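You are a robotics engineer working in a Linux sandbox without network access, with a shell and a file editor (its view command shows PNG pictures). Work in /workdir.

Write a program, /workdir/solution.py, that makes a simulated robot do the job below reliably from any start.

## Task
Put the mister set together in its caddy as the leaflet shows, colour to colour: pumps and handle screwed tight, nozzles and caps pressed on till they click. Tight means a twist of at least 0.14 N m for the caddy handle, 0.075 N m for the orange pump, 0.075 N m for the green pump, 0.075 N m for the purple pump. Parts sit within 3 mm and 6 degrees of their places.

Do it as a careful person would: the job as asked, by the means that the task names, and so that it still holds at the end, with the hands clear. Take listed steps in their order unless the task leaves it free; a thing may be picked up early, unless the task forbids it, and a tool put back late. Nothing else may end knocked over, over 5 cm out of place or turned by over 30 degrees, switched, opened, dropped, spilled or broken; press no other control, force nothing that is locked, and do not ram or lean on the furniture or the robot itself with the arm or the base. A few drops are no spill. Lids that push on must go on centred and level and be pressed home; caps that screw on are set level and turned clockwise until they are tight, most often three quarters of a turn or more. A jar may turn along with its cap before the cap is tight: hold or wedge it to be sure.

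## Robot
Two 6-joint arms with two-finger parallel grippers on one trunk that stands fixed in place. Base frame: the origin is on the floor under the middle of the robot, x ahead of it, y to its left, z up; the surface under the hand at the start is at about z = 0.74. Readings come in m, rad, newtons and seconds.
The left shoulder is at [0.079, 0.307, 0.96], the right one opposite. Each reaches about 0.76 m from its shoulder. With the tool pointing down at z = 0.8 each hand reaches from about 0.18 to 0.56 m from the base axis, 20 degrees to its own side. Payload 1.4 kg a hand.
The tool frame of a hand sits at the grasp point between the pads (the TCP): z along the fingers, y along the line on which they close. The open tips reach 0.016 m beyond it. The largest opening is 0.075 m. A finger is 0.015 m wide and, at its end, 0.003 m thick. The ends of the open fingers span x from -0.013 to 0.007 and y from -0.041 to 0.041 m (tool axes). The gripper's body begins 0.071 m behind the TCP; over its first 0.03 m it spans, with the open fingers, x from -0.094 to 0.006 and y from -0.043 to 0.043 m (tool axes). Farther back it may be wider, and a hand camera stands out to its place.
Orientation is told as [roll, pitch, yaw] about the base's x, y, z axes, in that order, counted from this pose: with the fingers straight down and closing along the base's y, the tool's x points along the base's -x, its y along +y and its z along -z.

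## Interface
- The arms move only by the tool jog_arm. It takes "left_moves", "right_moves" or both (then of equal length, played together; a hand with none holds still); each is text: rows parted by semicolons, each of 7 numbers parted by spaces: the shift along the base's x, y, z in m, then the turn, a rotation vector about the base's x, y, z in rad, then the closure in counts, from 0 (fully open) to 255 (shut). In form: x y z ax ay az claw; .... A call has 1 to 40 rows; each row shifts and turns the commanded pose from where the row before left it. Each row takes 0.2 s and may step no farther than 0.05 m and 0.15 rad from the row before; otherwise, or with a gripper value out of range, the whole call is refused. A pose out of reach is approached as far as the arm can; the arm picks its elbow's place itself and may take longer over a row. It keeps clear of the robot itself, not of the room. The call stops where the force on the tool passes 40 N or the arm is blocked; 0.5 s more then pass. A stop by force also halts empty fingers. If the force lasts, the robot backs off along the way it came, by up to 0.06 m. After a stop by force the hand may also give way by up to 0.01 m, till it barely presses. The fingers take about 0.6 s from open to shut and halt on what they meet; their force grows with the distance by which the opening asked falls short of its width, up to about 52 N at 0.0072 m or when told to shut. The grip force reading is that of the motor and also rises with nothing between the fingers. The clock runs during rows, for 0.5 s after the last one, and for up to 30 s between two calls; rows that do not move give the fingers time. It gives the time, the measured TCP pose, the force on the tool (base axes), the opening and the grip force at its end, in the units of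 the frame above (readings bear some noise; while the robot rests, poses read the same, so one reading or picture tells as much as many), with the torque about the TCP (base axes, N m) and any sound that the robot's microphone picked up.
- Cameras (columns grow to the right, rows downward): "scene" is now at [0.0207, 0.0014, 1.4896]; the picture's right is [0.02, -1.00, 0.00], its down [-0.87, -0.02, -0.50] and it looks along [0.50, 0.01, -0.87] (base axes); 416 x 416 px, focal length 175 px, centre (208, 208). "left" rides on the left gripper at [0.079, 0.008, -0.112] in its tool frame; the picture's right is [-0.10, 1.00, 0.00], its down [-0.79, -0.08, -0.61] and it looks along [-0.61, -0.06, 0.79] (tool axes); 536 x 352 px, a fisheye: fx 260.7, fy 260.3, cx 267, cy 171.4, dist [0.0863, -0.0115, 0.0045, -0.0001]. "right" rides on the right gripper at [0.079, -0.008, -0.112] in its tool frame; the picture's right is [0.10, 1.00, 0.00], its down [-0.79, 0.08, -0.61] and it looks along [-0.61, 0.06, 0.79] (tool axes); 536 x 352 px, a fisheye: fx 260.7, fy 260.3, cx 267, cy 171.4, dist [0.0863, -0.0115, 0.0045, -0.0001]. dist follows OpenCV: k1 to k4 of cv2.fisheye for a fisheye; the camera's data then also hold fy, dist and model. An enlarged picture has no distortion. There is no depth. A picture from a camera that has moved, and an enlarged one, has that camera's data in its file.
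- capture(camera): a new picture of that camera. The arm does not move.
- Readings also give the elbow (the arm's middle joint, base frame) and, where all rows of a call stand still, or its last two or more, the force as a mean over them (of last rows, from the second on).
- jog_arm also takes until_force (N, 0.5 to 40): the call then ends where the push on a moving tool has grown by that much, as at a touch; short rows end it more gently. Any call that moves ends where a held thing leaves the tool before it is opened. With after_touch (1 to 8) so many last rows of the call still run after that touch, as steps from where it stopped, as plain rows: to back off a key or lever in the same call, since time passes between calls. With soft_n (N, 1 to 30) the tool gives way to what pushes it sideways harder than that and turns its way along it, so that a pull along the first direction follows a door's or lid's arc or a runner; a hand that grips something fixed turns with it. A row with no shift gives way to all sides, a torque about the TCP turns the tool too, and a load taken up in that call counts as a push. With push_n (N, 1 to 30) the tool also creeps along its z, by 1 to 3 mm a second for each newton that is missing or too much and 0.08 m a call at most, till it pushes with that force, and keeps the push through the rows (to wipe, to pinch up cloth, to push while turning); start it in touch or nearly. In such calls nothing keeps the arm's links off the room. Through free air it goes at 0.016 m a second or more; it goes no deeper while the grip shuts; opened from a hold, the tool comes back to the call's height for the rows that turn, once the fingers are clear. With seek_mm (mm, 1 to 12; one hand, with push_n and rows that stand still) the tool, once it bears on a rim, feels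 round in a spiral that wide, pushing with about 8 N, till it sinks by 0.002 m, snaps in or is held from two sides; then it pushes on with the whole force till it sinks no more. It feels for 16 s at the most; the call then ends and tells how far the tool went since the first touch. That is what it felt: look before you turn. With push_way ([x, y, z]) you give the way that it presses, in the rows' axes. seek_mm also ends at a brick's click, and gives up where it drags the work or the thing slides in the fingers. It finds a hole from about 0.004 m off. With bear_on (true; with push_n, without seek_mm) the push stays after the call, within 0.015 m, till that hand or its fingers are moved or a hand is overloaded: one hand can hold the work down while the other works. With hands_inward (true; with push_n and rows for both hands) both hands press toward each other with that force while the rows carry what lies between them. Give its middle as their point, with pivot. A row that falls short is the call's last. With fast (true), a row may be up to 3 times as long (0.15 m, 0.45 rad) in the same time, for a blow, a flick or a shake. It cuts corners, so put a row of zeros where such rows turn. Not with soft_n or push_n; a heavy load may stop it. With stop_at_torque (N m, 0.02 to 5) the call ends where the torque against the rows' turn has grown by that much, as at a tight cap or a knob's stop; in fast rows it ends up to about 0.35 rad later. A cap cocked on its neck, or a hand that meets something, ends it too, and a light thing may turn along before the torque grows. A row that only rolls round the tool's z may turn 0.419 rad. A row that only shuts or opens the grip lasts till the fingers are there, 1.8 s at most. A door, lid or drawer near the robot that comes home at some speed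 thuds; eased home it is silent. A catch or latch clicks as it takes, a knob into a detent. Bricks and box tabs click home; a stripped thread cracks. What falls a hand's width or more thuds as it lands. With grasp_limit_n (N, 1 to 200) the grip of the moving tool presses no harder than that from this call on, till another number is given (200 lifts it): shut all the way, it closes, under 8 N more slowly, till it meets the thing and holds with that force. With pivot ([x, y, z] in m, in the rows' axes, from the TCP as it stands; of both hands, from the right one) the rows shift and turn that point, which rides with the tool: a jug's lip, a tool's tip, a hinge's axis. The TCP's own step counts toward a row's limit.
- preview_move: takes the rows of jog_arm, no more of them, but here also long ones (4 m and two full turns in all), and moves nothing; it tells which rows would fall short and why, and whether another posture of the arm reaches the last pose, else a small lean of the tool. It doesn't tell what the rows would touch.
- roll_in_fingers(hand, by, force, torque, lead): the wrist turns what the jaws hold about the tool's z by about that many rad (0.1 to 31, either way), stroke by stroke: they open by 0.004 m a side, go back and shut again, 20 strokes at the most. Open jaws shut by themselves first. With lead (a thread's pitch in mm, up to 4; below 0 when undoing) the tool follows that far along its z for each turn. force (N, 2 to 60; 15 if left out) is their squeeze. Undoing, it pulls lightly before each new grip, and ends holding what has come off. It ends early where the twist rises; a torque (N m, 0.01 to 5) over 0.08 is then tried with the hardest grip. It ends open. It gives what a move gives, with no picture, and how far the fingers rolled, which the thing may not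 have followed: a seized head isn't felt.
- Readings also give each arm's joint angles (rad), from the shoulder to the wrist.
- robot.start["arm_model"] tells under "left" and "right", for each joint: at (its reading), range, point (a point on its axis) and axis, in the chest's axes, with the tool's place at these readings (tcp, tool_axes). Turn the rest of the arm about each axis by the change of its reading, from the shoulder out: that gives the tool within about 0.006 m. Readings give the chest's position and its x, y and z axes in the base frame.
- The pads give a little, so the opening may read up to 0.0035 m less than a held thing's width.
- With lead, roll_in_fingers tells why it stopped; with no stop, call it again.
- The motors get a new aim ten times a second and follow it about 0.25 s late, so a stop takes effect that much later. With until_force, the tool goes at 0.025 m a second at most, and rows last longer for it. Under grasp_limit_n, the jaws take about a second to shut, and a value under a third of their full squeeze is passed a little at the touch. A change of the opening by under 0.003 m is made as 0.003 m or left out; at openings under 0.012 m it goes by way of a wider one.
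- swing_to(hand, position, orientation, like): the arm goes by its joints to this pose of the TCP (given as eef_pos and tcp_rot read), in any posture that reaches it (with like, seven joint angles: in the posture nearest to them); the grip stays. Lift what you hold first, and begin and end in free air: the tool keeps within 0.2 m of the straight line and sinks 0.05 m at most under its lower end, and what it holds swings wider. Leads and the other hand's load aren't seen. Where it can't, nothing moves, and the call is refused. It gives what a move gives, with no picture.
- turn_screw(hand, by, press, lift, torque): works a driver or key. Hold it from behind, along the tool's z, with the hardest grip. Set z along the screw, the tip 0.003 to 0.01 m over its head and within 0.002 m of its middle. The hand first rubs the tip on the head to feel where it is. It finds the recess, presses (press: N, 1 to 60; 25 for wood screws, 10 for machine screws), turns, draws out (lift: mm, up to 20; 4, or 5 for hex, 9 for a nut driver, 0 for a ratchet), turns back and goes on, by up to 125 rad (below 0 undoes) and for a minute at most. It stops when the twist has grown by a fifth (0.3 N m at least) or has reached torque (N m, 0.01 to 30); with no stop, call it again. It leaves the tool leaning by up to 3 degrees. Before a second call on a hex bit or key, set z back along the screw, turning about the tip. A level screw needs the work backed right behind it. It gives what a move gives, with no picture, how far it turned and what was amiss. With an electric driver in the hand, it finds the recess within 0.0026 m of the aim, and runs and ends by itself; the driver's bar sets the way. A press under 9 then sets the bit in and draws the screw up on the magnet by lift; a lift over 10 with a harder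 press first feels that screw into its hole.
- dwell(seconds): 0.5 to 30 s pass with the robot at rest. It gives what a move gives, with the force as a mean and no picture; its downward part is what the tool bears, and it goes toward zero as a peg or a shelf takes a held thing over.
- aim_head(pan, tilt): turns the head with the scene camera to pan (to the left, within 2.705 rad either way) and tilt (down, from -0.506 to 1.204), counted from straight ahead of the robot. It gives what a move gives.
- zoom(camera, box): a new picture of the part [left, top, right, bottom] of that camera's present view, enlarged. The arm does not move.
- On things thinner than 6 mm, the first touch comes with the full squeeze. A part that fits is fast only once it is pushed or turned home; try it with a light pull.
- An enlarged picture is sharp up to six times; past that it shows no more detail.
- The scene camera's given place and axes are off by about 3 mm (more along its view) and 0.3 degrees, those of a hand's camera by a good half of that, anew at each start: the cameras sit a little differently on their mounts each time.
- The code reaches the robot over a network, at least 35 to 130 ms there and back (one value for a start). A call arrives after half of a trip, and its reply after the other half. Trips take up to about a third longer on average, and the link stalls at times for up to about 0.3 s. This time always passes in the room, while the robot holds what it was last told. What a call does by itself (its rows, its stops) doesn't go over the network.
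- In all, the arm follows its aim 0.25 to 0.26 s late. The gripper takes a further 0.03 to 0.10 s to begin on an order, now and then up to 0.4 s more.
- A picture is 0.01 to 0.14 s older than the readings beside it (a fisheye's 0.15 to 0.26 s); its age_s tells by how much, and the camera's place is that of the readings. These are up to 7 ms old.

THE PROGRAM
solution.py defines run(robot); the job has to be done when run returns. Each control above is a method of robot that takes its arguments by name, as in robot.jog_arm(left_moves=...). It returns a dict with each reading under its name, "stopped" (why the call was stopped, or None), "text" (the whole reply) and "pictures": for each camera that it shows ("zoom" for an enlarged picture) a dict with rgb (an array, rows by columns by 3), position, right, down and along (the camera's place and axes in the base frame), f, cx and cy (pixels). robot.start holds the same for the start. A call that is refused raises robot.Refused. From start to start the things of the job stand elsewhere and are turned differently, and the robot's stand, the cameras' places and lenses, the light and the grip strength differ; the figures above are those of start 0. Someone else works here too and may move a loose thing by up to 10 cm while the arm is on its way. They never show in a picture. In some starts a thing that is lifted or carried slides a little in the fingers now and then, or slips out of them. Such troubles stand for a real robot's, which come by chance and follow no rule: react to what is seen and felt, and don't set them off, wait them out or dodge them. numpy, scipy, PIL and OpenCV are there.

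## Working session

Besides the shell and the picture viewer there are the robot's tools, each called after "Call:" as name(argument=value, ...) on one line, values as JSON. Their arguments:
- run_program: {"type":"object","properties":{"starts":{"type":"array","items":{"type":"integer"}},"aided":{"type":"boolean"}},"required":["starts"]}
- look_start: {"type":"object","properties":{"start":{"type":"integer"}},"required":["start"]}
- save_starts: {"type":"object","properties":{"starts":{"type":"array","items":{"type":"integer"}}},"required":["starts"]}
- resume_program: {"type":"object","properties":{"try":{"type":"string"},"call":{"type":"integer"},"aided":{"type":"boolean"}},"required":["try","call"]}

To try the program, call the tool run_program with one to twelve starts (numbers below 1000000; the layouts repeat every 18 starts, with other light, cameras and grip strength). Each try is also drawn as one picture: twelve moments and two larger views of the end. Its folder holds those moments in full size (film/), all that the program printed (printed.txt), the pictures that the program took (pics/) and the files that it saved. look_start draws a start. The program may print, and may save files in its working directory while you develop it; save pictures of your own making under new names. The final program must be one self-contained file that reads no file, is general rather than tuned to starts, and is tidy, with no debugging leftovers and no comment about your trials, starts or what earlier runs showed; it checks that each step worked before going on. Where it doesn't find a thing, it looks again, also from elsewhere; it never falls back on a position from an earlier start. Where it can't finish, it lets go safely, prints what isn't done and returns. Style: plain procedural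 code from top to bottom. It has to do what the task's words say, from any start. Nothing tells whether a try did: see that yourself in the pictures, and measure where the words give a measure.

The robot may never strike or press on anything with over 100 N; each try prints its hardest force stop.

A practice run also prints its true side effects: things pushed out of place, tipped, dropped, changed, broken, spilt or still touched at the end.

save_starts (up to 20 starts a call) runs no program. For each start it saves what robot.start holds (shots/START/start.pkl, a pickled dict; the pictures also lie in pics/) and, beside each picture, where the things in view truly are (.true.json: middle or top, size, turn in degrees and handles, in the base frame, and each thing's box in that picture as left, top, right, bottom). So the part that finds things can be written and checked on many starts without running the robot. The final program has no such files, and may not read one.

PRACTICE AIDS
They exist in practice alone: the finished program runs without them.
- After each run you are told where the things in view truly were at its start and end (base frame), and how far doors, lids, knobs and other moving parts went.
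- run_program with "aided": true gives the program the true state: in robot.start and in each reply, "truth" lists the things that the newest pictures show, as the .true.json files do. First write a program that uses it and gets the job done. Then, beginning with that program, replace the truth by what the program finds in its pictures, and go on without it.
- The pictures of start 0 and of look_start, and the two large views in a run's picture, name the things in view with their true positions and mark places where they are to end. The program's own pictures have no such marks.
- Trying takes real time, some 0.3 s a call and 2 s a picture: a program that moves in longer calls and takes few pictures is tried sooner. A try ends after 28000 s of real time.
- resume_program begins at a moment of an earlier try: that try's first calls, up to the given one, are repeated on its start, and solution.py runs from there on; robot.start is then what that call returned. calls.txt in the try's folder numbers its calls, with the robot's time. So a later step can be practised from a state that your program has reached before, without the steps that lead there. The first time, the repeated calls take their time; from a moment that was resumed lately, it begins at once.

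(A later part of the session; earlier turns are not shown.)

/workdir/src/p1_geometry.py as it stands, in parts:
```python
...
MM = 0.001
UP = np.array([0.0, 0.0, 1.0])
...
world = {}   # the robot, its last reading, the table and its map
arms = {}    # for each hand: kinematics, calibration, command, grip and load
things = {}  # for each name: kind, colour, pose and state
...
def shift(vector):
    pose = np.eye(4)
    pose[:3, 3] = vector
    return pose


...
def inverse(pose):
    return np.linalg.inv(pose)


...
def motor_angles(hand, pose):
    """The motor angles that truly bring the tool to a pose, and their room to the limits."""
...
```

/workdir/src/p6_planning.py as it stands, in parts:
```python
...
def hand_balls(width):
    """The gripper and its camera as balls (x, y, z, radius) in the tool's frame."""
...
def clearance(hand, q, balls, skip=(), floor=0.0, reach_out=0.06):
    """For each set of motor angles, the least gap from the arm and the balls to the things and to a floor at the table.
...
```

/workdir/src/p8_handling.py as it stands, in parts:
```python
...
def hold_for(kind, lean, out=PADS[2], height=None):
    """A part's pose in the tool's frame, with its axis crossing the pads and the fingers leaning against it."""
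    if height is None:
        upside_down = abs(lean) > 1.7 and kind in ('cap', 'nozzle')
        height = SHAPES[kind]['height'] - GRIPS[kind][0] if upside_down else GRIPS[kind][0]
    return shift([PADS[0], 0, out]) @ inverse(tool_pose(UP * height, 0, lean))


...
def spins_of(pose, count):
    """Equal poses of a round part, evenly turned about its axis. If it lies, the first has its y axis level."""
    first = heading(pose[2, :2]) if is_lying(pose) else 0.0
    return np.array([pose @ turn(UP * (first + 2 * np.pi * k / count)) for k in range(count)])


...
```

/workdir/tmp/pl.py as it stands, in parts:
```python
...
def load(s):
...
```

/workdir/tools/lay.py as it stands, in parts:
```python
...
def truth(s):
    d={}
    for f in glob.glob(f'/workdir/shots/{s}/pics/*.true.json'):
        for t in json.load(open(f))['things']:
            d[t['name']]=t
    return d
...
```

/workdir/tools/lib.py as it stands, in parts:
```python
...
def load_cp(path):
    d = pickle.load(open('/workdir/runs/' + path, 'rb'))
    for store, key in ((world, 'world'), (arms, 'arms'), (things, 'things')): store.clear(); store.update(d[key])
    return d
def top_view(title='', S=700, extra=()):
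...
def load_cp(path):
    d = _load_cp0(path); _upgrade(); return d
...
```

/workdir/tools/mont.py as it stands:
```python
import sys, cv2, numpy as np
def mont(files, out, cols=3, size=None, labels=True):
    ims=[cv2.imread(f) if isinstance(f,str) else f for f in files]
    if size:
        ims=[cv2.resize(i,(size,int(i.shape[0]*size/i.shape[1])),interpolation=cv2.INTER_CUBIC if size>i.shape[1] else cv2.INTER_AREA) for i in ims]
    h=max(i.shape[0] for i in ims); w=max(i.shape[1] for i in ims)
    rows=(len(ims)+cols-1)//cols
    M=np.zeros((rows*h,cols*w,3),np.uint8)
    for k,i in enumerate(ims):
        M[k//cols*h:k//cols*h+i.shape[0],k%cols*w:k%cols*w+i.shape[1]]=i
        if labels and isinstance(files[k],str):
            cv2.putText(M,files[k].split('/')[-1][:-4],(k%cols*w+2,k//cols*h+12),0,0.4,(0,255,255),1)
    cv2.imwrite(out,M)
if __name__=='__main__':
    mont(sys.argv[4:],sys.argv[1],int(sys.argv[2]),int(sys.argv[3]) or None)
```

```bash
cd /workdir && cat src/p3_shapes.py src/p4_vision.py src/p5_calibration.py; cat tools/ed.py tools/build.py src/devhook.py
```

```text
# ---------------------------------------------------------------- shapes

# Round parts, in mm: the profile as (height, radius), the rims that show as lines, the heights of the coloured
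# stretch, and the tilts (degrees) at which the part can rest on the table, the usual one first.
SHAPES = {
    'bottle': dict(profile=[(0, 16.3), (1.7, 17.8), (63.5, 17.8), (68.4, 16.2), (72, 12), (72, 8.6), (81, 8.6), (83.7, 7.6)],
                   rims=[(83.7, 6.5)], coloured=(2, 68), tilts=(0, 90)),
    'cap': dict(profile=[(0, 13.45), (25.35, 13.45), (27.85, 12.55)], rims=[(0, 10.5)], coloured=(0, 28), tilts=(0, 90, 180)),
    'nozzle': dict(profile=[(0, 6.93), (12.85, 6.93), (13.45, 6.75)], rims=[], coloured=(0, 14), tilts=(0, 90, 180)),
    'pump': dict(profile=[(1, 1.5), (35.6, 1.5), (42.8, 3.9), (56, 3.9), (56, 13.45), (69.4, 13.45), (71, 13),
                          (71, 10.2), (78.4, 10.2), (78.4, 1.75), (86.9, 1.75)], rims=[], coloured=(56, 71), tilts=(90,)),
    'funnel': dict(profile=[(0, 3), (2, 4), (10.3, 4), (30.9, 18), (41, 18)], rims=[(41, 17)], coloured=(20, 41), tilts=(64, 180)),
    'handle': dict(profile=[(0, 13), (1, 13), (7.9, 8.55), (13, 8.55), (13, 3.95), (116.9, 3.95), (116.9, 8.6), (122.5, 14),
                            (139.3, 14), (141.5, 12.8)], rims=[], coloured=(120, 141), tilts=(0, 89.5, 180)),
}
for _shape in SHAPES.values():
    _shape.update(profile=np.array(_shape['profile']) * MM, rims=np.array(_shape['rims']).reshape(-1, 2) * MM,
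                  coloured=np.array(_shape['coloured']) * MM, tilts=np.radians(_shape['tilts']))
    _shape['height'], _shape['radius'] = _shape['profile'].max(0)

# Other things are sets of boxes, each with its middle and its half size.
BLOCKS = {kind: np.array(boxes).reshape(-1, 2, 3) * MM for kind, boxes in {
    'caddy': [(0, 0, 13, 76, 76, 13), (0, 0, 33, 3, 3, 7.5)],
    'rack': [(0, 0, 4, 40, 115, 4), (0, 0, 66, 23, 115, 4), (0, -109.5, 35, 23, 5.5, 27), (0, 109.5, 35, 23, 5.5, 27)],
    'leaflet': [(40, 0, 152, 40, 210, 152)]}.items()}
CADDY_HALF, CADDY_TOP = 76 * MM, 26 * MM
SOCKETS = {'orange': (39 * MM, 39 * MM), 'green': (39 * MM, -39 * MM), 'purple': (-39 * MM, -39 * MM)}
FUNNEL_HOLE = (-39 * MM, 39 * MM)
RING_RADIUS, RING_TOP, HOLE_RADIUS = 25.4 * MM, CADDY_TOP + 0.6 * MM, 4.9 * MM
DISC_RADIUS, DISC_TOP = 14 * MM, CADDY_TOP + 2.4 * MM
RACK_PLATE, RACK_HOLES, FUNNEL_IN_RACK = 8 * MM, np.array([-78, -26, 26, 78]) * MM, 53 * MM
LEAFLET_LEAN = 0.5
LEAFLET_COLUMNS, LEAFLET_ROWS = np.array([-201, -67, 67, 201]) * MM, np.array([0, 96, 185, 273]) * MM
CORNERS = np.array(list(itertools.product((-1, 1), repeat=3)))

FINGER_TIP = 16 * MM
# A finger's section at heights above the grasp point: its back and front along the tool's x, and its thickness.
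FINGER = np.array([(-16, -12, 4, 3), (0, -26, 5, 5), (12, -38, 5, 7), (48, -85, 6, 20), (66, -90, 6, 26)]) * MM


def new_thing(kind, pose, colour=None, boxes=None):
    """A loose thing, with the middle and the radius of a ball that holds it."""
    boxes = BLOCKS.get(kind, boxes)
    if boxes is None:
        middle, extent = UP * SHAPES[kind]['height'] / 2, np.hypot(SHAPES[kind]['height'] / 2, SHAPES[kind]['radius'])
    else:
        low, high = (boxes[:, 0] - boxes[:, 1]).min(0), (boxes[:, 0] + boxes[:, 1]).max(0)
        middle, extent = (low + high) / 2, length(high - low) / 2
    return dict(kind=kind, pose=pose, colour=colour, boxes=boxes, middle=middle, extent=extent, state='loose')


def middle_of(thing):
    return apply(thing['pose'], thing['middle'])


def coloured_axis(kind, pose, count=1):
    """Points along the axis of a part's coloured stretch."""
    return apply(pose, np.outer(np.linspace(*SHAPES[kind]['coloured'], 2 * count + 1)[1::2], UP))


def others_than(*names):
    return [thing for name, thing in things.items() if name not in names]


def distance_to(thing, points):
    """Roughly the distance from points to a thing; below zero inside it."""
    local = apply(inverse(thing['pose']), points)
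    if thing['boxes'] is not None:
        out = np.abs(local[..., None, :] - thing['boxes'][:, 0]) - thing['boxes'][:, 1]
        return (length(np.maximum(out, 0)) + np.minimum(out.max(-1), 0)).min(-1)
    profile = SHAPES[thing['kind']]['profile']
    z, r = local[..., 2], length(local[..., :2])
    best = np.full(z.shape, np.inf)
    for (z0, r0), (z1, r1) in zip(profile, profile[1:]):
        if z1 > z0:
            across, along = r - np.interp(z, [z0, z1], [r0, r1]), np.maximum(z0 - z, z - z1)
            best = np.minimum(best, np.where(along > 0, np.hypot(np.maximum(across, 0), along), across))
    return best


def behind_fingers(hand, eye, points):
    """Which points the hand's fingers hide, or nearly hide, from its camera."""
    to_tool = inverse(tool_now(hand))
    eye, points = apply(to_tool, eye), apply(to_tool, points)
    heights = np.arange(-FINGER_TIP - MM, 66 * MM, 1.5 * MM)
    share = (-heights - eye[2]) / np.maximum(points[:, 2:] - eye[2], 1e-6)
    x, y = (eye[i] + share * (points[:, i:i + 1] - eye[i]) for i in (0, 1))
    back, front, thick = (np.interp(heights, FINGER[:, 0], FINGER[:, i]) for i in (1, 2, 3))
    out = np.abs(y) - arms[hand]['width'] / 2
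    return ((share < 1) & (x > back - MM) & (x < front + MM) & (out > -0.8 * MM) & (out < thick + 2 * MM)).any(1)


def ring(centre, radius, spacing):
    """Points on a level circle, and its tangents."""
    angle = np.linspace(0, 2 * np.pi, max(12, int(2 * np.pi * radius / spacing)), endpoint=False)
    out = np.c_[np.cos(angle), np.sin(angle), 0 * angle]
    return centre + radius * out, np.cross(UP, out)


def stroke(a, b, spacing):
    """Points on a straight stretch, and its tangents."""
    count = max(1, int(length(b - a) / spacing))
    return a + (np.arange(count)[:, None] + 0.5) / count * (b - a), np.tile(unit(b - a), (count, 1))


def block_lines(kind, spacing):
    """The lines by which a block is known."""
    if kind == 'leaflet':
        lines = [stroke(np.array([0, y, 0.01]), np.array([0, y, LEAFLET_ROWS[-1]]), 3 * spacing) for y in LEAFLET_COLUMNS]
        return lines + [stroke(np.array([0, -0.2, z]), np.array([0, 0.2, z]), 3 * spacing) for z in LEAFLET_ROWS]
    if kind == 'rack':
        edges = [(a, b) for a, b in itertools.combinations(CORNERS, 2) if (a != b).sum() == 1 and max(a[2], b[2]) > 0]
        lines = [stroke(middle + a * half, middle + b * half, 2 * spacing) for middle, half in BLOCKS[kind][:2] for a, b in edges]
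        return lines + [ring([0, y, 70 * MM], 5 * MM, spacing) for y in RACK_HOLES]
    side = np.array([[CADDY_HALF, -0.8 * CADDY_HALF, CADDY_TOP], [CADDY_HALF, 0.8 * CADDY_HALF, CADDY_TOP]])
    lines = [stroke(*apply(turn(UP * quarter * np.pi / 2), side), 2 * spacing) for quarter in range(4)]
    lines += [ring([*place, RING_TOP], RING_RADIUS, spacing) for place in SOCKETS.values()]
    return lines + [ring([*FUNNEL_HOLE, CADDY_TOP], HOLE_RADIUS, spacing), ring(UP * DISC_TOP, DISC_RADIUS, spacing)]


def outline(kind, eye, spacing):
    """Points and tangents of the lines that a thing shows to an eye, all in the thing's own frame."""
    if kind in BLOCKS:
        return [np.vstack(column) for column in zip(*block_lines(kind, spacing))]
    profile = SHAPES[kind]['profile']
    lines = [ring(UP * z, r, spacing) for z, r in SHAPES[kind]['rims']]
    closed = np.vstack([[0, 0], profile, [profile[-1, 0], 0]])
    for before, (z, r), after in zip(closed, closed[1:], closed[2:]):
        points, tangents = ring(UP * z, r, spacing)
        sight = eye - points
        facing = [(sight * (np.cross(tangents, UP) * dz - UP * dr)).sum(1) > 0 for dz, dr in ((z, r) - before, after - (z, r))]
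        keep = facing[0] != facing[1]
        lines.append((points[keep], tangents[keep]))
    for (z0, r0), (z1, r1) in zip(profile, profile[1:]):
        if z1 - z0 > 1.5 * MM:
            cosine = (r0 + (r1 - r0) / (z1 - z0) * (eye[2] - z0)) / max(length(eye[:2]), 1e-6)
            for side in (-1, 1) if abs(cosine) < 1 else ():
                out = level(heading(eye) + side * np.arccos(cosine))
                lines.append(stroke(out * r0 + UP * z0, out * r1 + UP * z1, spacing))
    return [np.vstack(column) for column in zip(*lines)]


# ---------------------------------------------------------------- pictures and fitting shapes to them

SIGHT_STEPS = np.r_[np.arange(1.2, 30, 1.2), np.arange(30, 180, 3.0), np.arange(180, 400, 10.0)] * MM


def camera_pose(picture):
    pose = shift(picture['position'])
    pose[:3, :3] = Rotation.from_matrix(np.array([picture['right'], picture['down'], picture['along']]).T).as_matrix()
    return pose


def camera_now(camera):
    if camera == 'scene':
        return world['scene fix'] @ camera_pose(world['lens']['scene'])
    return tool_now(camera) @ arms[camera]['mount'] @ nudge(arms[camera]['errors'][18:24])


def project(view, points):
    local = apply(view['to camera'], points)
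    return local[..., :2] / np.maximum(local[..., 2:], 1e-3) * view['f'] + view['centre']


def rays(view, pixels):
    pixels = (np.asarray(pixels, float) - view['centre']) / view['f']
    return np.concatenate([pixels, np.ones_like(pixels[..., :1])], -1) @ view['to camera'][:3, :3]


def on_level(view, pixels, height):
    """Where the rays through pixels meet a level plane."""
    ray = rays(view, pixels)
    return view['eye'] + ray * ((height - view['eye'][2]) / np.minimum(ray[..., 2:], -1e-3))


def in_picture(view, pixels, border=3):
    return (pixels > border).all(-1) & (pixels < np.array(view['rgb'].shape[1::-1]) - 1 - border).all(-1)


def with_shades(view):
    """Add a smoothed picture, and its logarithmic hue and brightness, whose steps count alike in light and shade."""
    view['smooth'] = cv2.GaussianBlur(view['rgb'].astype(np.float32), (0, 0), 0.9)
    shades = np.log(view['smooth'] + 12)
    grey = shades.mean(2, keepdims=True)
    view['shades'], view['blurred'] = np.dstack([2.5 * (shades - grey), grey]), {}
    return view


def look(camera, point, radius):
    """An enlarged picture of the ball of this radius round a point."""
    lens = world['lens'][camera]
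    local = apply(inverse(camera_now(camera)), point)
    off_axis = angle_between(local, UP)
    if camera == 'scene':
        bend, half = np.tan(min(off_axis, 1.2)), radius / max(local[2], 0.1) * lens['f']
    else:
        bend = off_axis * (1 + sum(k * off_axis ** (2 * i + 2) for i, k in enumerate(lens['dist'])))
        half = np.arctan(radius / length(local)) * lens['f']
    size = np.array(lens['rgb'].shape[1::-1])
    half = np.clip(half, 30, size[1] / 2)
    middle = np.clip(unit(local[:2]) * bend * lens['f'] + [lens['cx'], lens['cy']], half, size - half)
    box = [int(v) for v in np.r_[middle - half, middle + half]]
    picture = world['robot'].zoom(camera=camera, box=box)['pictures']['zoom']
    pose = camera_now(camera)
    return with_shades({'camera': camera, 'rgb': picture['rgb'], 'f': picture['f'], 'eye': pose[:3, 3],
                        'centre': np.array([picture['cx'], picture['cy']]) - 0.5, 'to camera': inverse(pose)})


def hidden(view, points, solids, margin):
    """Which points lie behind one of the solids or behind the camera's own fingers."""
    ways = unit(view['eye'] - points)
    out = np.zeros(len(points), bool)
    for solid in solids:
        near = ~out & (length(np.cross(middle_of(solid) - points, ways)) < solid['extent'] + margin)
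        if near.any():
            out[near] = (distance_to(solid, points[near, None] + ways[near, None] * SIGHT_STEPS[:, None]) < margin).any(1)
    if view['camera'] != 'scene':
        out |= behind_fingers(view['camera'], view['eye'], points)
    return out


def visible_lines(view, pieces, pose, others):
    """The lines that a rigid group of pieces (kind, pose in the group) shows at a pose, in the group's frame."""
    spacing = 6 * length(pose[:3, 3] - view['eye']) / view['f']
    points, tangents = [], []
    for kind, inner in pieces:
        local, tangent = outline(kind, apply(inverse(pose @ inner), view['eye']), spacing)
        points.append(apply(inner, local))
        tangents.append(tangent @ inner[:3, :3].T)
    points, tangents = np.vstack(points), np.vstack(tangents)
    placed = apply(pose, points)
    keep = in_picture(view, project(view, placed))
    own = [new_thing(kind, pose @ inner) for kind, inner in pieces]
    keep[keep] = ~hidden(view, placed[keep], own, -0.15 * MM)
    keep[keep] = ~hidden(view, placed[keep], others, max(1.0 * MM, spacing / 3))
    return points[keep], tangents[keep]


def pixels_and_normals(view, pose, points, tangents):
    pixels = project(view, apply(pose, points))
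    along = unit(project(view, apply(pose, points + 1e-4 * tangents)) - pixels)
    return pixels, np.c_[along[:, 1], -along[:, 0]]


def sample(image, pixels):
    pixels = pixels.astype(np.float32)
    return cv2.remap(image, pixels[..., 0], pixels[..., 1], cv2.INTER_LINEAR, borderMode=cv2.BORDER_REPLICATE)


def find_edges(view, pixels, normals, reach):
    """For each pixel, how far along its normal the clearest edge lies, and whether there is one."""
    offsets = np.arange(-reach - 1.5, reach + 1.6, 0.5)
    colours = sample(view['smooth'], pixels[:, None] + offsets[:, None] * normals[:, None])
    steps = (colours[:, 4:] - colours[:, :-4]) / (colours.mean(1, keepdims=True) + 12)
    grey = steps.mean(2, keepdims=True)
    change = np.hypot(2.5 * length(steps - grey), grey[..., 0])
    before, middle, after, offsets = change[:, :-2], change[:, 1:-1], change[:, 2:], offsets[3:-3]
    peaks = middle * (middle >= before) * (middle >= after)
    pick = np.arange(len(pixels)), np.argmax(peaks * np.exp(-0.5 * (offsets / reach) ** 2), 1)
    bend = np.minimum(before[pick] - 2 * middle[pick] + after[pick], -1e-9)
    return offsets[pick[1]] + 0.25 * np.clip((before[pick] - after[pick]) / bend, -1, 1), peaks[pick] > 0.05


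def best_slide(view, pixels, normals, reach):
    """The shift in the picture, within reach, that lays lines on the most edges."""
    step = max(1, round(reach / 12))
    if step not in view['blurred']:
        view['blurred'][step] = cv2.GaussianBlur(view['shades'], (0, 0), step)
    shades = view['blurred'][step]
    slides = np.array([s for s in itertools.product(np.arange(-reach, reach + step, step), repeat=2) if np.hypot(*s) <= reach])
    thin = max(1, len(pixels) // 80)
    spots, across = pixels[::thin] + slides[:, None], normals[::thin] * 1.5 * step
    change = length(sample(shades, spots + across) - sample(shades, spots - across))
    score = np.tanh(change / 0.3).mean(1) * (1 - 0.15 * (length(slides) / reach) ** 2)
    return slides[np.argmax(score)]


def fit(view, pieces, pose, frame, spread, reach, others=(), blur=0.25 * MM):
    """Fit a group of pieces to a picture's edges, starting within reach of a pose.

    The group may shift along and turn about the axes of frame, by about spread. It may also seem larger or smaller
    than it is, by about blur. Gives the pose, the share of its lines that lie on edges, and the covariance of the six
    changes.
    """
    spread = np.asarray(spread, float)
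    to_frame = inverse(frame) @ pose
    points, tangents = visible_lines(view, pieces, pose, others)
    if len(points) < 15:
        return pose, 0.0, np.diag(spread ** 2)
    scale = view['f'] / length(pose[:3, 3] - view['eye'])
    slide = best_slide(view, *pixels_and_normals(view, pose, points, tangents), max(3.0, reach * scale))
    change = np.zeros(7)
    for search in (None, 12, 9, 7, 5, 4, 3, 2.5, 2.5):
        now = frame @ nudge(change[:6] * spread) @ to_frame
        if search in (12, 7, 3):
            points, tangents = visible_lines(view, pieces, now, others)
            if len(points) < 15:
                return pose, 0.0, np.diag(spread ** 2)
        pixels, normals = pixels_and_normals(view, now, points, tangents)
        swell = ((pixels - pixels.mean(0)) * normals).sum(1)
        swell *= blur * scale * (pieces[0][0] in SHAPES) / (np.sqrt(np.mean(swell ** 2)) + 1)
        pixels = pixels + change[6] * swell[:, None] * normals
        found, good = (normals @ slide, np.ones(len(points), bool)) if search is None else find_edges(view, pixels, normals, search)
        edges = pixels + found[:, None] * normals
        for _ in range(3):
            trials = [frame @ nudge((change[:6] + 1e-3 * e) * spread) @ to_frame for e in np.vstack([np.zeros(6), np.eye(6)])]
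            gaps = np.array([((project(view, apply(trial, points)) - edges) * normals).sum(1) + change[6] * swell for trial in trials])
            slope = np.c_[(gaps[1:] - gaps[0]).T / 1e-3, swell * (abs(change[6]) < 2.5)]
            weight = good / (1 + (gaps[0] / (0.35 * (search or 100))) ** 2) * min(1.0, 60 / len(points))
            information = slope.T @ (slope * weight[:, None]) + np.eye(7)
            change = change - np.linalg.solve(information, slope.T @ (weight * gaps[0]) + change * ([1] * 6 + [abs(change[6]) < 2.5]))
            change[6] = np.clip(change[6], -2.5, 2.5)
    share = float(np.mean(good & (np.abs(gaps[0]) < 1.5)))
    return frame @ nudge(change[:6] * spread) @ to_frame, share, inverse(information)[:6, :6] * np.outer(spread, spread)


def fit_widely(view, pieces, pose, frame, spread, reach, others=(), starts=14):
    """Fit from starts that are scattered about a pose, till one fit is plainly right."""
    best = fit(view, pieces, pose, frame, spread, reach, others)
    for six in np.random.default_rng(0).uniform(-1.2, 1.2, (starts - 1, 6)) * spread:
        if best[1] > 0.87:
            break
        other = fit(view, pieces, frame @ nudge(six) @ inverse(frame) @ pose, frame, spread, reach, others)
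        best = other if other[1] > best[1] + 0.06 else best
    return best


# ---------------------------------------------------------------- calibration on the caddy

# Usual size and spread of an arm's errors, in mm and mrad.
USUAL_ERRORS, ERROR_SPREAD = np.array([
    [(0, 14), (7, 9), (4, 9), (0, 45), (0, 30), (0, 45)],                      # offset of each joint
    [(0, 0.01), (0.55, 0.2), (0.5, 0.25), (6.5, 2.5), (15, 3), (0, 0.01)],     # sag for each N m
    [(2.55, 0.2), (0.3, 0.2), (0.1, 0.2), (0.2, 0.2), (0.5, 0.3), (0.8, 0.2)],  # play
    [(0, 1.5), (0, 1.5), (0, 1.6), (0, 2.5), (0, 2.5), (0, 2.5)],              # the camera's mount
    [(0, 14), (0, 4), (0, 2), (0, 5), (-20, 6), (0, 16)],                      # displacement
]).reshape(-1, 2).T / 1000
TRUEST_POSTURE = np.array([0, 0.3, 1.55, 1.29, np.pi / 2, 0])  # here the tool is within a few mm of where it is read
VIEW_SCATTER = np.diag(np.r_[np.full(3, 0.25 * MM), np.full(3, 0.0012)] ** 2)


def start_up(robot):
    start = robot.start
    for store in (world, arms, things):
        store.clear()
    world.update({'robot': robot, 'lens': dict(start['pictures']), 'scene fix': np.eye(4), 'table': 0.74, 'upset': False,
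                  'facing': turn(UP * heading(start['pictures']['scene']['along']))})
    for hand in HANDS:
        arms[hand] = build_arm(start, hand)
        arms[hand].update(errors=USUAL_ERRORS.copy(), slack=np.zeros(6), band=FRICTION_BAND.copy(), bias=np.zeros(6),
                          claw=0, load=None, mount=inverse(read_pose(start, hand)) @ camera_pose(start['pictures'][hand]))
    take_reading(start)
    for arm in arms.values():
        arm['aim'], arm['command'] = arm['q'].copy(), chain(arm, arm['q'])[0]


def standing_at(place, height):
    return shift([place[0], place[1], height]) @ turn(UP * place[2])


def set_caddy(pose):
    """Put the caddy, and all that has been set into it, at a pose."""
    motion = pose @ inverse(things['caddy']['pose'])
    for name, thing in things.items():
        if name == 'caddy' or thing['state'] in ('started', 'set'):
            thing['pose'] = motion @ thing['pose']


def note_sighting(hand, view, pose, covariance):
    """Keep the caddy's pose as a hand's camera saw it; the covariance is about the middle of its top."""
    arm = arms[hand]
    world['sightings'].append(dict(hand=hand, q=arm['q'], slack=arm['slack'], seen=view['to camera'] @ pose @ shift(UP * CADDY_TOP),
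                                   weight=np.linalg.cholesky(inverse(covariance + VIEW_SCATTER)).T))


def calibrate():
    """Find both arms' errors, the table's height and the caddy's place that best explain all sightings."""
    caddy, count = things['caddy']['pose'], len(USUAL_ERRORS)
    groups = []
    for k, hand in enumerate(HANDS):
        own = [s for s in world['sightings'] if s['hand'] == hand]
        if own:
            groups.append((k, arms[hand], {key: np.array([s[key] for s in own]) for key in own[0]}))

    def unpack(x):
        place = np.r_[caddy[:2, 3], heading(caddy[:, 0])] + x[-3:] * [0.02, 0.02, 0.2]
        return USUAL_ERRORS + x[:-4].reshape(2, count) * ERROR_SPREAD, standing_at(place, 0.74 + x[-4] * 3 * MM)

    def misfit(x):
        errors, pose = unpack(x)
        out = [x]
        for k, arm, seen in groups:
            out.append((tool_at(HANDS[k], TRUEST_POSTURE, 0.0, errors[k]) - chain(arm, TRUEST_POSTURE)[0])[:3, 3] / (2.5 * MM))
            tools = tool_at(HANDS[k], seen['q'], seen['slack'], errors[k])
            gap = six_of(inverse(pose @ shift(UP * CADDY_TOP)) @ tools @ arm['mount'] @ nudge(errors[k, 18:24]) @ seen['seen'])
            gap = np.einsum('nij,nj->ni', seen['weight'], gap)
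            out.append((gap / (1 + (length(gap)[:, None] / 6) ** 2) ** 0.25).ravel())
        return np.concatenate(out)

    guess = np.ravel([(arms[hand]['errors'] - USUAL_ERRORS) / ERROR_SPREAD for hand in HANDS])
    errors, pose = unpack(least_squares(misfit, np.r_[guess, (caddy[2, 3] - 0.74) / (3 * MM), 0, 0, 0], max_nfev=15, ftol=1e-4).x)
    for hand, own in zip(HANDS, errors):
        arms[hand]['errors'] = own
    world['table'] = pose[2, 3]
    set_caddy(pose)


def fit_caddy(view, reach):
    pose = things['caddy']['pose']
    return fit_widely(view, [('caddy', np.eye(4))], pose, pose @ shift(UP * CADDY_TOP), [0.02] * 3 + [0.06] * 3, reach,
                      others_than('caddy'), 30)


def sub(s, old, new):
    assert s.count(old) == 1, (s.count(old), old)
    return s.replace(old, new)
def cut(s, a, b, new):
    i = s.index(a); j = s.index(b, i + 1) if b else len(s)
    return s[:i] + new + s[j:]
import glob
class F:
    def __init__(s, n): s.p = glob.glob('/workdir/src/%s*.py' % n)[0]
    def __enter__(s): s.t = open(s.p).read(); return s
    def sub(s, a, b): s.t = sub(s.t, a, b)
    def cut(s, a, b, n): s.t = cut(s.t, a, b, n)
    def __exit__(s, e, *a):
        if e is None: open(s.p, 'w').write(s.t)
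import sys, glob
src = ''.join(open(f).read() for f in sorted(glob.glob('/workdir/src/p[0-9]*.py')))
if len(sys.argv) > 1:
    src += ('_final_run = run\n' if '\ndef run(' in src else '') + open('/workdir/src/devhook.py').read() + '\n' + ''.join(open(f).read() for f in sys.argv[1:])
src = src.rstrip() + '\n'
import re, collections
dup = [n for n, c in collections.Counter(re.findall(r'^def (\w+)', src, re.M)).items() if c > 1 and n not in ('look', 'fit', 'run', 'overview', 'find_part', 'find_block', 'put_in', 'recover', 'get_ready')]
if dup: print('DUPLICATE', dup)
compile(src, 'solution.py', 'exec')
open('/workdir/solution.py', 'w').write(src)

# ================= dev hooks (never in the final file)
import pickle as _pickle, time as _time, os as _os, traceback as _tb
np.set_printoptions(linewidth=200, suppress=True, precision=2)
_DEV = dict(calls=0, views=0, fits=0, log=open('dev.txt', 'w', buffering=1), reuse=None)
def say(*a):
    print('[%d %.0fs]' % (_DEV['calls'], world.get('reading', {}).get('t', 0)), *a, file=_DEV['log'])
class _Counting:
    def __init__(s, robot): s.r = robot; s.start = robot.start; s.Refused = robot.Refused
    def __getattr__(s, name):
        def call(**k):
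            _DEV['calls'] += 1
            r = getattr(s.r, name)(**k)
            extra = [l for l in r.get('text', '').split('\n') if l and not l.startswith(('left_', 'right_', 'chest', 'head', 't:', 'taken', 'truth', 'stops so far')) and 'joints allow' not in l and 'times; it has' not in l]
            if extra: say('  ROBOT', name, extra)
            if 'truth' in r: _DEV.setdefault('truth', {}).update({t['name']: t for t in r['truth']})
            return r
        return call
_look0, _fit0, _overview0, _find_part0, _find_block0 = look, fit, overview, find_part, find_block
def _keep(view):
    _DEV['views'] += 1; view['n'] = _DEV['views']
    _os.makedirs('v', exist_ok=True)
    _pickle.dump(dict(view={k: v for k, v in view.items() if k not in ('shades', 'smooth', 'blurred', 'tints', 'draw')}, arms=arms, things=things, table=world['table'], truth=_DEV.get('truth', {}),
                      world={k: v for k, v in world.items() if k not in ('robot', 'lens', 'reading', 'sightings', 'ways', 'trouble')}), open('v/%03d.pkl' % view['n'], 'wb'))
    cv2.imwrite('v/%03d.jpg' % view['n'], view['rgb'][..., ::-1])
    return view
def look(camera, point, radius): return _keep(_look0(camera, point, radius))
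def overview(): return _keep(_overview0())
def _draw(view, pieces, pose, share, others):
    im = view.setdefault('draw', np.clip(view['rgb'][..., ::-1] * 1.15, 0, 255).astype(np.uint8))
    P, T = visible_lines(view, pieces, pose, others)
    if len(P):
        for u in project(view, apply(pose, P)): cv2.circle(im, (int(round(u[0])), int(round(u[1]))), 1, (0, 255, 255) if share > .6 else (0, 0, 255), -1)
    cv2.imwrite('v/%03d.jpg' % view['n'], im)
    return len(P)
def fit(view, pieces, pose, frame, spread, reach, others=(), *more):
    out = _fit0(view, pieces, pose, frame, spread, reach, others, *more)
    if not _DEV.get('quiet'):
        n = _draw(view, pieces, out[0], out[1], others)
        d = six_of(inverse(frame) @ out[0] @ inverse(pose) @ frame)
        say('  fit v%d' % view['n'], view['camera'][0], '+'.join(p[0] for p in pieces), '%.2f n%d' % (out[1], n), (d[:3] * 1000).round(1), np.degrees(d[3:]).round(1))
    return out
def find_part(view, name, poses):
    _DEV['quiet'] = True; out = _find_part0(view, name, poses); _DEV['quiet'] = False
    if out[0] > .55: _draw(view, [(PARTS[name][0], np.eye(4))], out[1], out[0], others_than(name))
    if out[0] > .3: say('   try v%d' % view['n'], name, '%.2f' % out[0])
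    return out
def find_block(view, kind, spots, yaws):
    _DEV['quiet'] = True; out = _find_block0(view, kind, spots, yaws); _DEV['quiet'] = False
    return out
def checkpoint(name):
    _pickle.dump(dict(world={k: v for k, v in world.items() if k not in ('robot', 'trouble')}, arms=arms, things=things, calls=_DEV['calls'], views=_DEV['views'], truth=_DEV.get('truth', {})), open('cp_%s.pkl' % name, 'wb'))
    say('CHECKPOINT', name, 'call', _DEV['calls'])
def restore(robot, path):
    d = _pickle.load(open('/workdir/runs/' + path, 'rb'))
    for store, key in ((world, 'world'), (arms, 'arms'), (things, 'things')): store.clear(); store.update(d[key])
    world['robot'] = robot; _DEV['calls'] = d['calls']; _DEV['views'] = d['views']; _DEV['truth'] = d['truth']
def run(robot):
    t0 = _time.process_time()
    try:
        experiment(_Counting(robot))
    except Exception:
        say(_tb.format_exc()); print(_tb.format_exc()[-600:])
    say('END cpu %.0f' % (_time.process_time() - t0))
    checkpoint('end')
```

```bash
cd /workdir && cat tools/lib.py; cat tmp/b5.py; cat tools/lay.py; cat exp/log.py exp/full.py exp/e22.py
```

```text
"""offline access to the program's functions:  from lib import *"""
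import glob, pickle, sys, json
exec(compile(''.join(open(f).read() for f in sorted(glob.glob('/workdir/src/p[0-9]*.py'))), 'prog', 'exec'))
np.set_printoptions(linewidth=200, suppress=True, precision=2)
def load_view(path):
    d = pickle.load(open(path if path.startswith('/') else '/workdir/runs/' + path, 'rb'))
    arms.clear(); arms.update(d['arms']); things.clear(); things.update(d['things']); world['table'] = d['table']; world.update(d.get('world', {}))
    return with_shades(d['view'])
def say(*a): VERB and print(*a)
VERB=[]
def load_cp(path):
    d = pickle.load(open('/workdir/runs/' + path, 'rb'))
    for store, key in ((world, 'world'), (arms, 'arms'), (things, 'things')): store.clear(); store.update(d[key])
    return d
def top_view(title='', S=700, extra=()):
    im = np.full((int(.75*S), int(1.0*S), 3), 255, np.uint8)
    px = lambda p: np.c_[(.5 - p[:, 1]) * S, (.9 - p[:, 0]) * S].astype(np.int32)
    col = dict(orange=(0,120,255), green=(0,160,0), purple=(160,0,140), steel=(120,120,120), brown=(20,50,90))
    for n, t in things.items():
        if t['boxes'] is not None:
            for m, h in t['boxes']: cv2.polylines(im, [cv2.convexHull(px(apply(t['pose'], m + CORNERS * h)))], True, (0, 0, 255) if 'clutter' in n else (60, 120, 160), 1)
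        else:
            pr = SHAPES[t['kind']]['profile']
            for (z0, r0), (z1, r1) in zip(pr, pr[1:]):
                cv2.fillConvexPoly(im, cv2.convexHull(px(apply(t['pose'], np.vstack([ring(UP*z0, r0, 1)[0], ring(UP*z1, r1, 1)[0]])))), col[t['colour']])
    for h in HANDS:
        c = px(arms[h]['point'][:1])[0]
        for r in (.46, .6, .7): cv2.circle(im, tuple(int(v) for v in c), int(r * S), (200, 200, 200), 1)
    cv2.putText(im, title, (5, 18), 0, .6, (0, 0, 0), 1)
    return im
_load_cp0 = load_cp
def _upgrade():
    for arm in arms.values():
        upper, fore = np.diff(arm['square'][1][1:4], axis=0)
        arm['straight'] = SQUARE[2] - angle_between(upper * [1, 0, 1], fore * [1, 0, 1])
def load_cp(path):
    d = _load_cp0(path); _upgrade(); return d
_load_view0 = load_view
def load_view(path):
    v = _load_view0(path); _upgrade(); return v
import sys; sys.path.insert(0,'/workdir/tools')
from lib import *
from mont import mont
ims=[]
load_cp('042_start59/cp_ready.pkl'); ims.append(top_view('59 ready'))
for n in ('orange pump','purple nozzle','green nozzle'):
    print(n,[(g['hand'],round(g['cost']),round(g['span']*1000)) for g in grasps_of(n,True)[:4]])
load_cp('042_start70/cp_end.pkl'); ims.append(top_view('70 end')); print(things['green nozzle']['pose'], things['leaflet']['pose'][:3,3])
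mont(ims,'/workdir/tmp/m.png',2,700)
import json, glob, pickle, numpy as np
def truth(s):
    d={}
    for f in glob.glob(f'/workdir/shots/{s}/pics/*.true.json'):
        for t in json.load(open(f))['things']:
            d[t['name']]=t
    return d
if __name__=='__main__':
    allt=[truth(s) for s in range(18)]
    for n in ['pump holder','pink mailer right inner wall']:
        print([ (s,d[n]) for s,d in enumerate(allt) if n in d][:2])
    for n in ['purple bottle', 'purple cap', 'purple nozzle', 'purple pump', 'refill funnel']:
        print(n)
        print('   ', ' | '.join('%d:%.0f,%.0f,%.0f y%.0f t%d'%(s,*(np.array(d[n]['centre'])*1000),d[n]['yaw'],d[n]['tilt']) if ('pump' in n or 'caddy' in n or 'funnel' in n) else '%.0f,%.0f%s'%(*(np.array(d[n]['centre'][:2])*1000), '' if d[n]['tilt']==0 else ' t%d'%d[n]['tilt']) for s,d in enumerate(allt) if n in d))
def true_of(n): return _DEV.get('truth', {}).get({'funnel': 'refill funnel', 'handle': 'caddy handle', 'caddy': 'bamboo caddy'}.get(n, n))
_put_in0 = put_in
def put_in(name):
    if is_set(name): return
    checkpoint('%s_%d' % (name.replace(' ', '_'), _DEV['calls']))
    _put_in0(name)
    t, c = true_of(name), true_of('caddy')
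    say('DONE', name, t and c and ((np.array(t['centre']) - c['centre']) * 1000, t['tilt'], c['centre'], c['yaw']), 'cpu %.0f' % _time.process_time())
_recover0 = recover
def recover():
    _DEV['troubles'] = _DEV.get('troubles', 0) + 1
    if _DEV['troubles'] > _DEV.get('max troubles', 8): raise RuntimeError('too many troubles')
    _recover0()
_get_ready0 = get_ready
def get_ready():
    _get_ready0(); checkpoint('ready')
def experiment(robot):
    _DEV['max troubles'] = 8
    _final_run(robot)
def experiment(robot):
    restore(robot, '037_start40/cp_handle_819.pkl')
    _DEV['max troubles'] = 3
    assemble()
    for hand in HANDS: park(hand)
```

```bash
cd /workdir && cat > tmp/c1.py <<'E'
import sys; sys.path.insert(0,'/workdir/tools')
from lib import *
from mont import mont
load_cp('042_start59/cp_ready.pkl')
print(arms['right']['range'], arms['right']['straight'])
mont([top_view('59 ready')],'/workdir/tmp/m.png',1,800)
for name in ('purple nozzle','green nozzle','orange nozzle'):
    t=things[name]; print(name,t['pose'][:3,3])
    hand='right'
    for lean in range(30,85,5):
        hold=hold_for('nozzle',np.radians(lean))
        spins=spins_of(t['pose'],120)
        tools=spins@inverse(hold)
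        q,room=motor_angles(hand,tools)
        ok=room>0.0
        balls=hand_balls(24*MM)
        low=((tools[:, 2, :3] @ balls[:, :3].T - balls[:, 3]).min(1) + tools[:, 2, 3]-world['table'])[0]
        if ok.any():
            back=tools[ok]@shift(-UP*.05)
            gap=clearance(hand,q[ok],balls,[name],-10*MM,30*MM)
            gap2=clearance(hand,motor_angles(hand,back)[0],balls,[name],-10*MM,30*MM)
            k=np.argmax(np.minimum(gap,gap2))
            print(lean,'n',ok.sum(),'room max %.2f'%room.max(),'low %.1f'%(low*1000),'best gap %.1f %.1f'%(gap[k]*1000,gap2[k]*1000),'room %.2f'%room[ok][k],q[ok][k])
        else: print(lean,'room %.2f'%room.max(),'low %.1f'%(low*1000))
E
OMP_NUM_THREADS=1 python3 tmp/c1.py; python3 - <<'E'
import json,glob
d=json.load(open(glob.glob('/workdir/shots/5/pics/*scene.true.json')[0]))
for t in d['things']: print({k:v for k,v in t.items() if k!='box'})
E
```

```text
[[-2.58  3.02]
 [-1.54  2.06]
 [ 0.03  3.05]
 [-1.54  1.54]
 [ 0.03  3.11]
 [-2.06  2.06]] 0.24004678113292877
purple nozzle [ 0.72 -0.25  0.74]
30 room -0.10 low 2.2
35 room -0.10 low 1.9
40 n 11 room max 0.07 low 1.7 best gap 1.3 14.6 room 0.02 [0.12 1.49 0.34 0.63 1.79 0.23]
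45 n 22 room max 0.25 low 1.5 best gap -2.2 6.0 room 0.22 [0.14 1.33 0.74 0.32 1.81 0.22]
50 n 27 room max 0.36 low 1.5 best gap -6.5 -2.1 room 0.34 [0.13 1.24 0.98 0.07 1.78 0.17]
55 n 30 room max 0.43 low -7.4 best gap -7.1 -10.0 room 0.41 [ 0.14  1.2   1.13 -0.12  1.8   0.16]
60 n 33 room max 0.48 low -21.2 best gap -11.2 -13.2 room 0.46 [ 0.16  1.19  1.22 -0.29  1.87  0.18]
65 n 35 room max 0.52 low -35.0 best gap -25.0 -18.9 room 0.47 [ 0.2   1.22  1.23 -0.38  2.06  0.25]
70 n 36 room max 0.55 low -48.7 best gap -38.6 -21.6 room 0.11 [-0.11  1.56  0.52  0.2   0.6  -0.59]
75 n 38 room max 0.57 low -62.0 best gap -52.0 -39.0 room 0.15 [0.32 1.56 0.59 0.02 2.69 0.55]
80 n 38 room max 0.56 low -74.9 best gap -64.9 -56.2 room 0.12 [-0.14  1.63  0.55 -0.14  0.45 -0.4 ]
green nozzle [ 0.72 -0.46  0.74]
30 room -0.10 low 2.3
35 room -0.10 low 2.0
40 room -0.10 low 1.8
45 n 8 room max 0.04 low 1.6 best gap -6.2 -13.6 room 0.04 [-0.23  1.5   0.38  0.48  1.63  0.03]
50 n 19 room max 0.23 low 1.5 best gap -5.7 12.1 room 0.05 [-0.31  1.51  0.4   0.44  1.21 -0.34]
55 n 25 room max 0.33 low -7.3 best gap 2.7 20.3 room 0.12 [-0.34  1.47  0.53  0.3   1.08 -0.41]
60 n 28 room max 0.40 low -21.2 best gap -11.2 13.8 room 0.12 [-0.37  1.49  0.55  0.23  0.94 -0.46]
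65 n 31 room max 0.45 low -35.0 best gap -17.7 -21.8 room 0.02 [-0.06  1.52  0.5   0.24  2.47  0.58]
70 n 32 room max 0.48 low -48.6 best gap -38.6 -21.5 room 0.17 [-0.05  1.52  0.64 -0.02  2.47  0.46]
75 n 34 room max 0.50 low -61.9 best gap -51.9 -39.0 room 0.14 [-0.03  1.58  0.58 -0.11  2.57  0.41]
80 n 35 room max 0.51 low -74.8 best gap -57.5 -56.1 room 0.02 [-0.01  1.65  0.48 -0.17  2.72  0.37]
orange nozzle [ 0.42 -0.26  0.74]
30 n 71 room max 0.91 low 2.3 best gap 4.6 21.1 room 0.70 [ 0.13  0.45  2.33 -0.15  1.61  0.03]
35 n 69 room max 0.90 low 2.0 best gap 3.8 17.8 room 0.61 [ 0.14  0.44  2.43 -0.32  1.65  0.08]
40 n 67 room max 0.87 low 1.8 best gap 3.0 14.8 room 0.52 [ 0.14  0.44  2.51 -0.49  1.66  0.08]
45 n 64 room max 0.80 low 1.6 best gap 1.5 12.4 room 0.44 [ 0.13  0.46  2.59 -0.68  1.62  0.03]
50 n 61 room max 0.73 low 1.5 best gap -0.0 8.5 room 0.37 [ 0.15  0.51  2.66 -0.88  1.67  0.08]
55 n 59 room max 0.67 low -7.3 best gap -1.4 1.4 room 0.32 [ 0.15  0.59  2.72 -1.1   1.68  0.07]
60 n 56 room max 0.60 low -21.2 best gap -11.2 13.8 room 0.07 [0.49 0.88 1.75 0.88 2.62 1.99]
65 n 44 room max 0.53 low -35.0 best gap -25.0 -3.9 room 0.05 [0.52 0.91 1.76 0.88 2.71 2.01]
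70 n 32 room max 0.48 low -48.6 best gap -38.6 -21.5 room 0.03 [0.55 0.94 1.77 0.87 2.79 2.03]
75 n 24 room max 0.36 low -61.9 best gap -51.9 -39.0 room 0.20 [ 0.58  0.8   2.2  -0.07  2.91  1.35]
80 n 16 room max 0.25 low -74.9 best gap -64.8 -56.2 room 0.13 [ 0.6   0.85  2.3  -0.46  2.98  1.11]
{'name': 'bamboo caddy', 'centre': [0.507, -0.102, 0.76], 'size': [0.152, 0.152, 0.041], 'yaw': 144.0, 'tilt': 0, 'foot_top_z': [0.74, 0.781]}
{'name': 'orange bottle', 'centre': [0.423, 0.172, 0.782], 'size': [0.036, 0.036, 0.084], 'yaw': -7.0, 'tilt': 0, 'foot_top_z': [0.74, 0.824]}
{'name': 'green bottle', 'centre': [0.463, 0.058, 0.782], 'size': [0.036, 0.036, 0.084], 'yaw': -101.0, 'tilt': 0, 'foot_top_z': [0.74, 0.824]}
{'name': 'purple bottle', 'centre': [0.525, 0.073, 0.782], 'size': [0.036, 0.036, 0.084], 'yaw': 77.0, 'tilt': 0, 'foot_top_z': [0.74, 0.824]}
{'name': 'refill funnel', 'centre': [0.571, -0.382, 0.813], 'size': [0.036, 0.036, 0.041], 'yaw': 164.0, 'tilt': 0, 'foot_top_z': [0.793, 0.834]}
{'name': 'caddy handle', 'centre': [0.511, 0.208, 0.812], 'size': [0.028, 0.028, 0.144], 'yaw': 151.0, 'tilt': 0, 'foot_top_z': [0.74, 0.884]}
{'name': 'orange pump', 'centre': [0.698, -0.148, 0.753], 'size': [0.027, 0.027, 0.087], 'yaw': -151.0, 'tilt': 90, 'foot_top_z': [0.74, 0.767]}
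{'name': 'orange nozzle', 'centre': [0.422, -0.26, 0.747], 'size': [0.014, 0.014, 0.014], 'yaw': 125.0, 'tilt': 0, 'foot_top_z': [0.74, 0.754]}
{'name': 'orange cap', 'centre': [0.723, 0.221, 0.754], 'size': [0.027, 0.027, 0.029], 'yaw': -88.0, 'tilt': 0, 'foot_top_z': [0.74, 0.769]}
{'name': 'green pump', 'centre': [0.371, -0.27, 0.753], 'size': [0.027, 0.027, 0.087], 'yaw': -162.0, 'tilt': 90, 'foot_top_z': [0.74, 0.767]}
{'name': 'green nozzle', 'centre': [0.719, -0.462, 0.747], 'size': [0.014, 0.014, 0.014], 'yaw': 96.0, 'tilt': 0, 'foot_top_z': [0.74, 0.754]}
{'name': 'green cap', 'centre': [0.689, 0.092, 0.754], 'size': [0.027, 0.027, 0.029], 'yaw': 176.0, 'tilt': 0, 'foot_top_z': [0.74, 0.769]}
{'name': 'purple pump', 'centre': [0.365, -0.323, 0.753], 'size': [0.027, 0.027, 0.087], 'yaw': 138.0, 'tilt': 90, 'foot_top_z': [0.74, 0.767]}
{'name': 'purple nozzle', 'centre': [0.716, -0.245, 0.747], 'size': [0.014, 0.014, 0.014], 'yaw': -81.0, 'tilt': 0, 'foot_top_z': [0.74, 0.754]}
{'name': 'purple cap', 'centre': [0.617, 0.196, 0.754], 'size': [0.027, 0.027, 0.029], 'yaw': -140.0, 'tilt': 0, 'foot_top_z': [0.74, 0.769]}
{'name': 'soap box', 'centre': [0.515, 0.385, 0.748], 'size': [0.068, 0.044, 0.017], 'yaw': -84.0, 'tilt': 0, 'foot_top_z': [0.74, 0.757]}
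```

View /workdir/tmp/m.png

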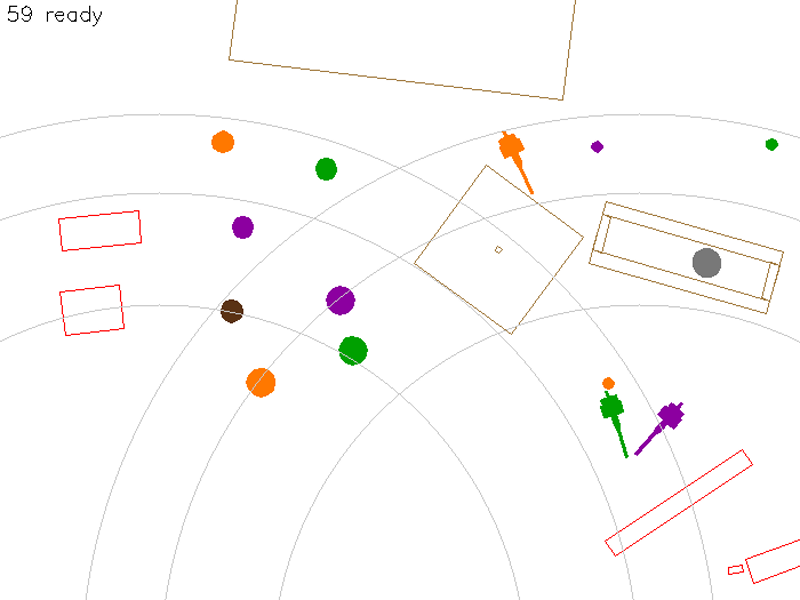

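```bash
cd /workdir && python3 - <<'E'
import sys; sys.path.insert(0,'tools')
from lay import truth
import collections
c=collections.Counter()
for s in range(18):
    d=truth(s)
    for n in d: c[n]+=1
    print(s,[ (n,d[n]['centre'],d[n]['size']) for n in d if 'holder' in n or 'rack' in n])
print(c)
E
ls runs/042_start59 | head -40; cat runs/042_start59/printed.txt | head -20
```

```text
0 []
1 []
2 []
3 [('pump holder', [0.515, -0.154, 0.775], [0.23, 0.08, 0.07])]
4 []
5 []
6 []
7 [('pump holder', [0.551, -0.178, 0.775], [0.23, 0.08, 0.07])]
8 []
9 []
10 [('pump holder', [0.533, -0.176, 0.775], [0.23, 0.08, 0.07])]
11 [('pump holder', [0.555, -0.12, 0.775], [0.23, 0.08, 0.07])]
12 [('pump holder', [0.562, -0.232, 0.775], [0.23, 0.08, 0.07])]
13 []
14 []
15 [('pump holder', [0.485, -0.285, 0.775], [0.23, 0.08, 0.07])]
16 []
17 [('pump holder', [0.525, -0.053, 0.775], [0.23, 0.08, 0.07])]
Counter({'bamboo caddy': 18, 'orange bottle': 18, 'green bottle': 18, 'purple bottle': 18, 'refill funnel': 18, 'caddy handle': 18, 'orange cap': 18, 'green cap': 18, 'purple cap': 18, 'orange nozzle': 17, 'green pump': 17, 'purple pump': 17, 'purple nozzle': 17, 'orange pump': 16, 'green nozzle': 16, 'soap box': 11, 'pump holder': 7, 'long blue tile': 2, 'pink mailer right inner wall': 1, 'mister leaflet': 1})
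calls.txt
cp_end.pkl
cp_funnel_184.pkl
cp_green_bottle_249.pkl
cp_green_pump_366.pkl
cp_orange_bottle_224.pkl
cp_orange_pump_343.pkl
cp_orange_pump_606.pkl
cp_orange_pump_640.pkl
cp_orange_pump_655.pkl
cp_orange_pump_670.pkl
cp_orange_pump_685.pkl
cp_orange_pump_700.pkl
cp_purple_bottle_273.pkl
cp_purple_pump_486.pkl
cp_ready.pkl
dev.txt
film
film.png
pics
printed.txt
solution.py
v
Trouble: the right camera does not find the caddy
Trouble: neither hand can get the orange pump to its place
Trouble: neither hand can get the orange pump to its place
Trouble: neither hand can get the purple nozzle to its place
Trouble: neither hand can get the orange pump to its place
Trouble: neither hand can get the orange pump to its place
Trouble: neither hand can get the orange pump to its place
Trouble: neither hand can get the orange pump to its place
Trouble: neither hand can get the orange pump to its place
Not done: orange pump, orange nozzle, green nozzle, purple nozzle, orange cap, green cap, purple cap, handle
```

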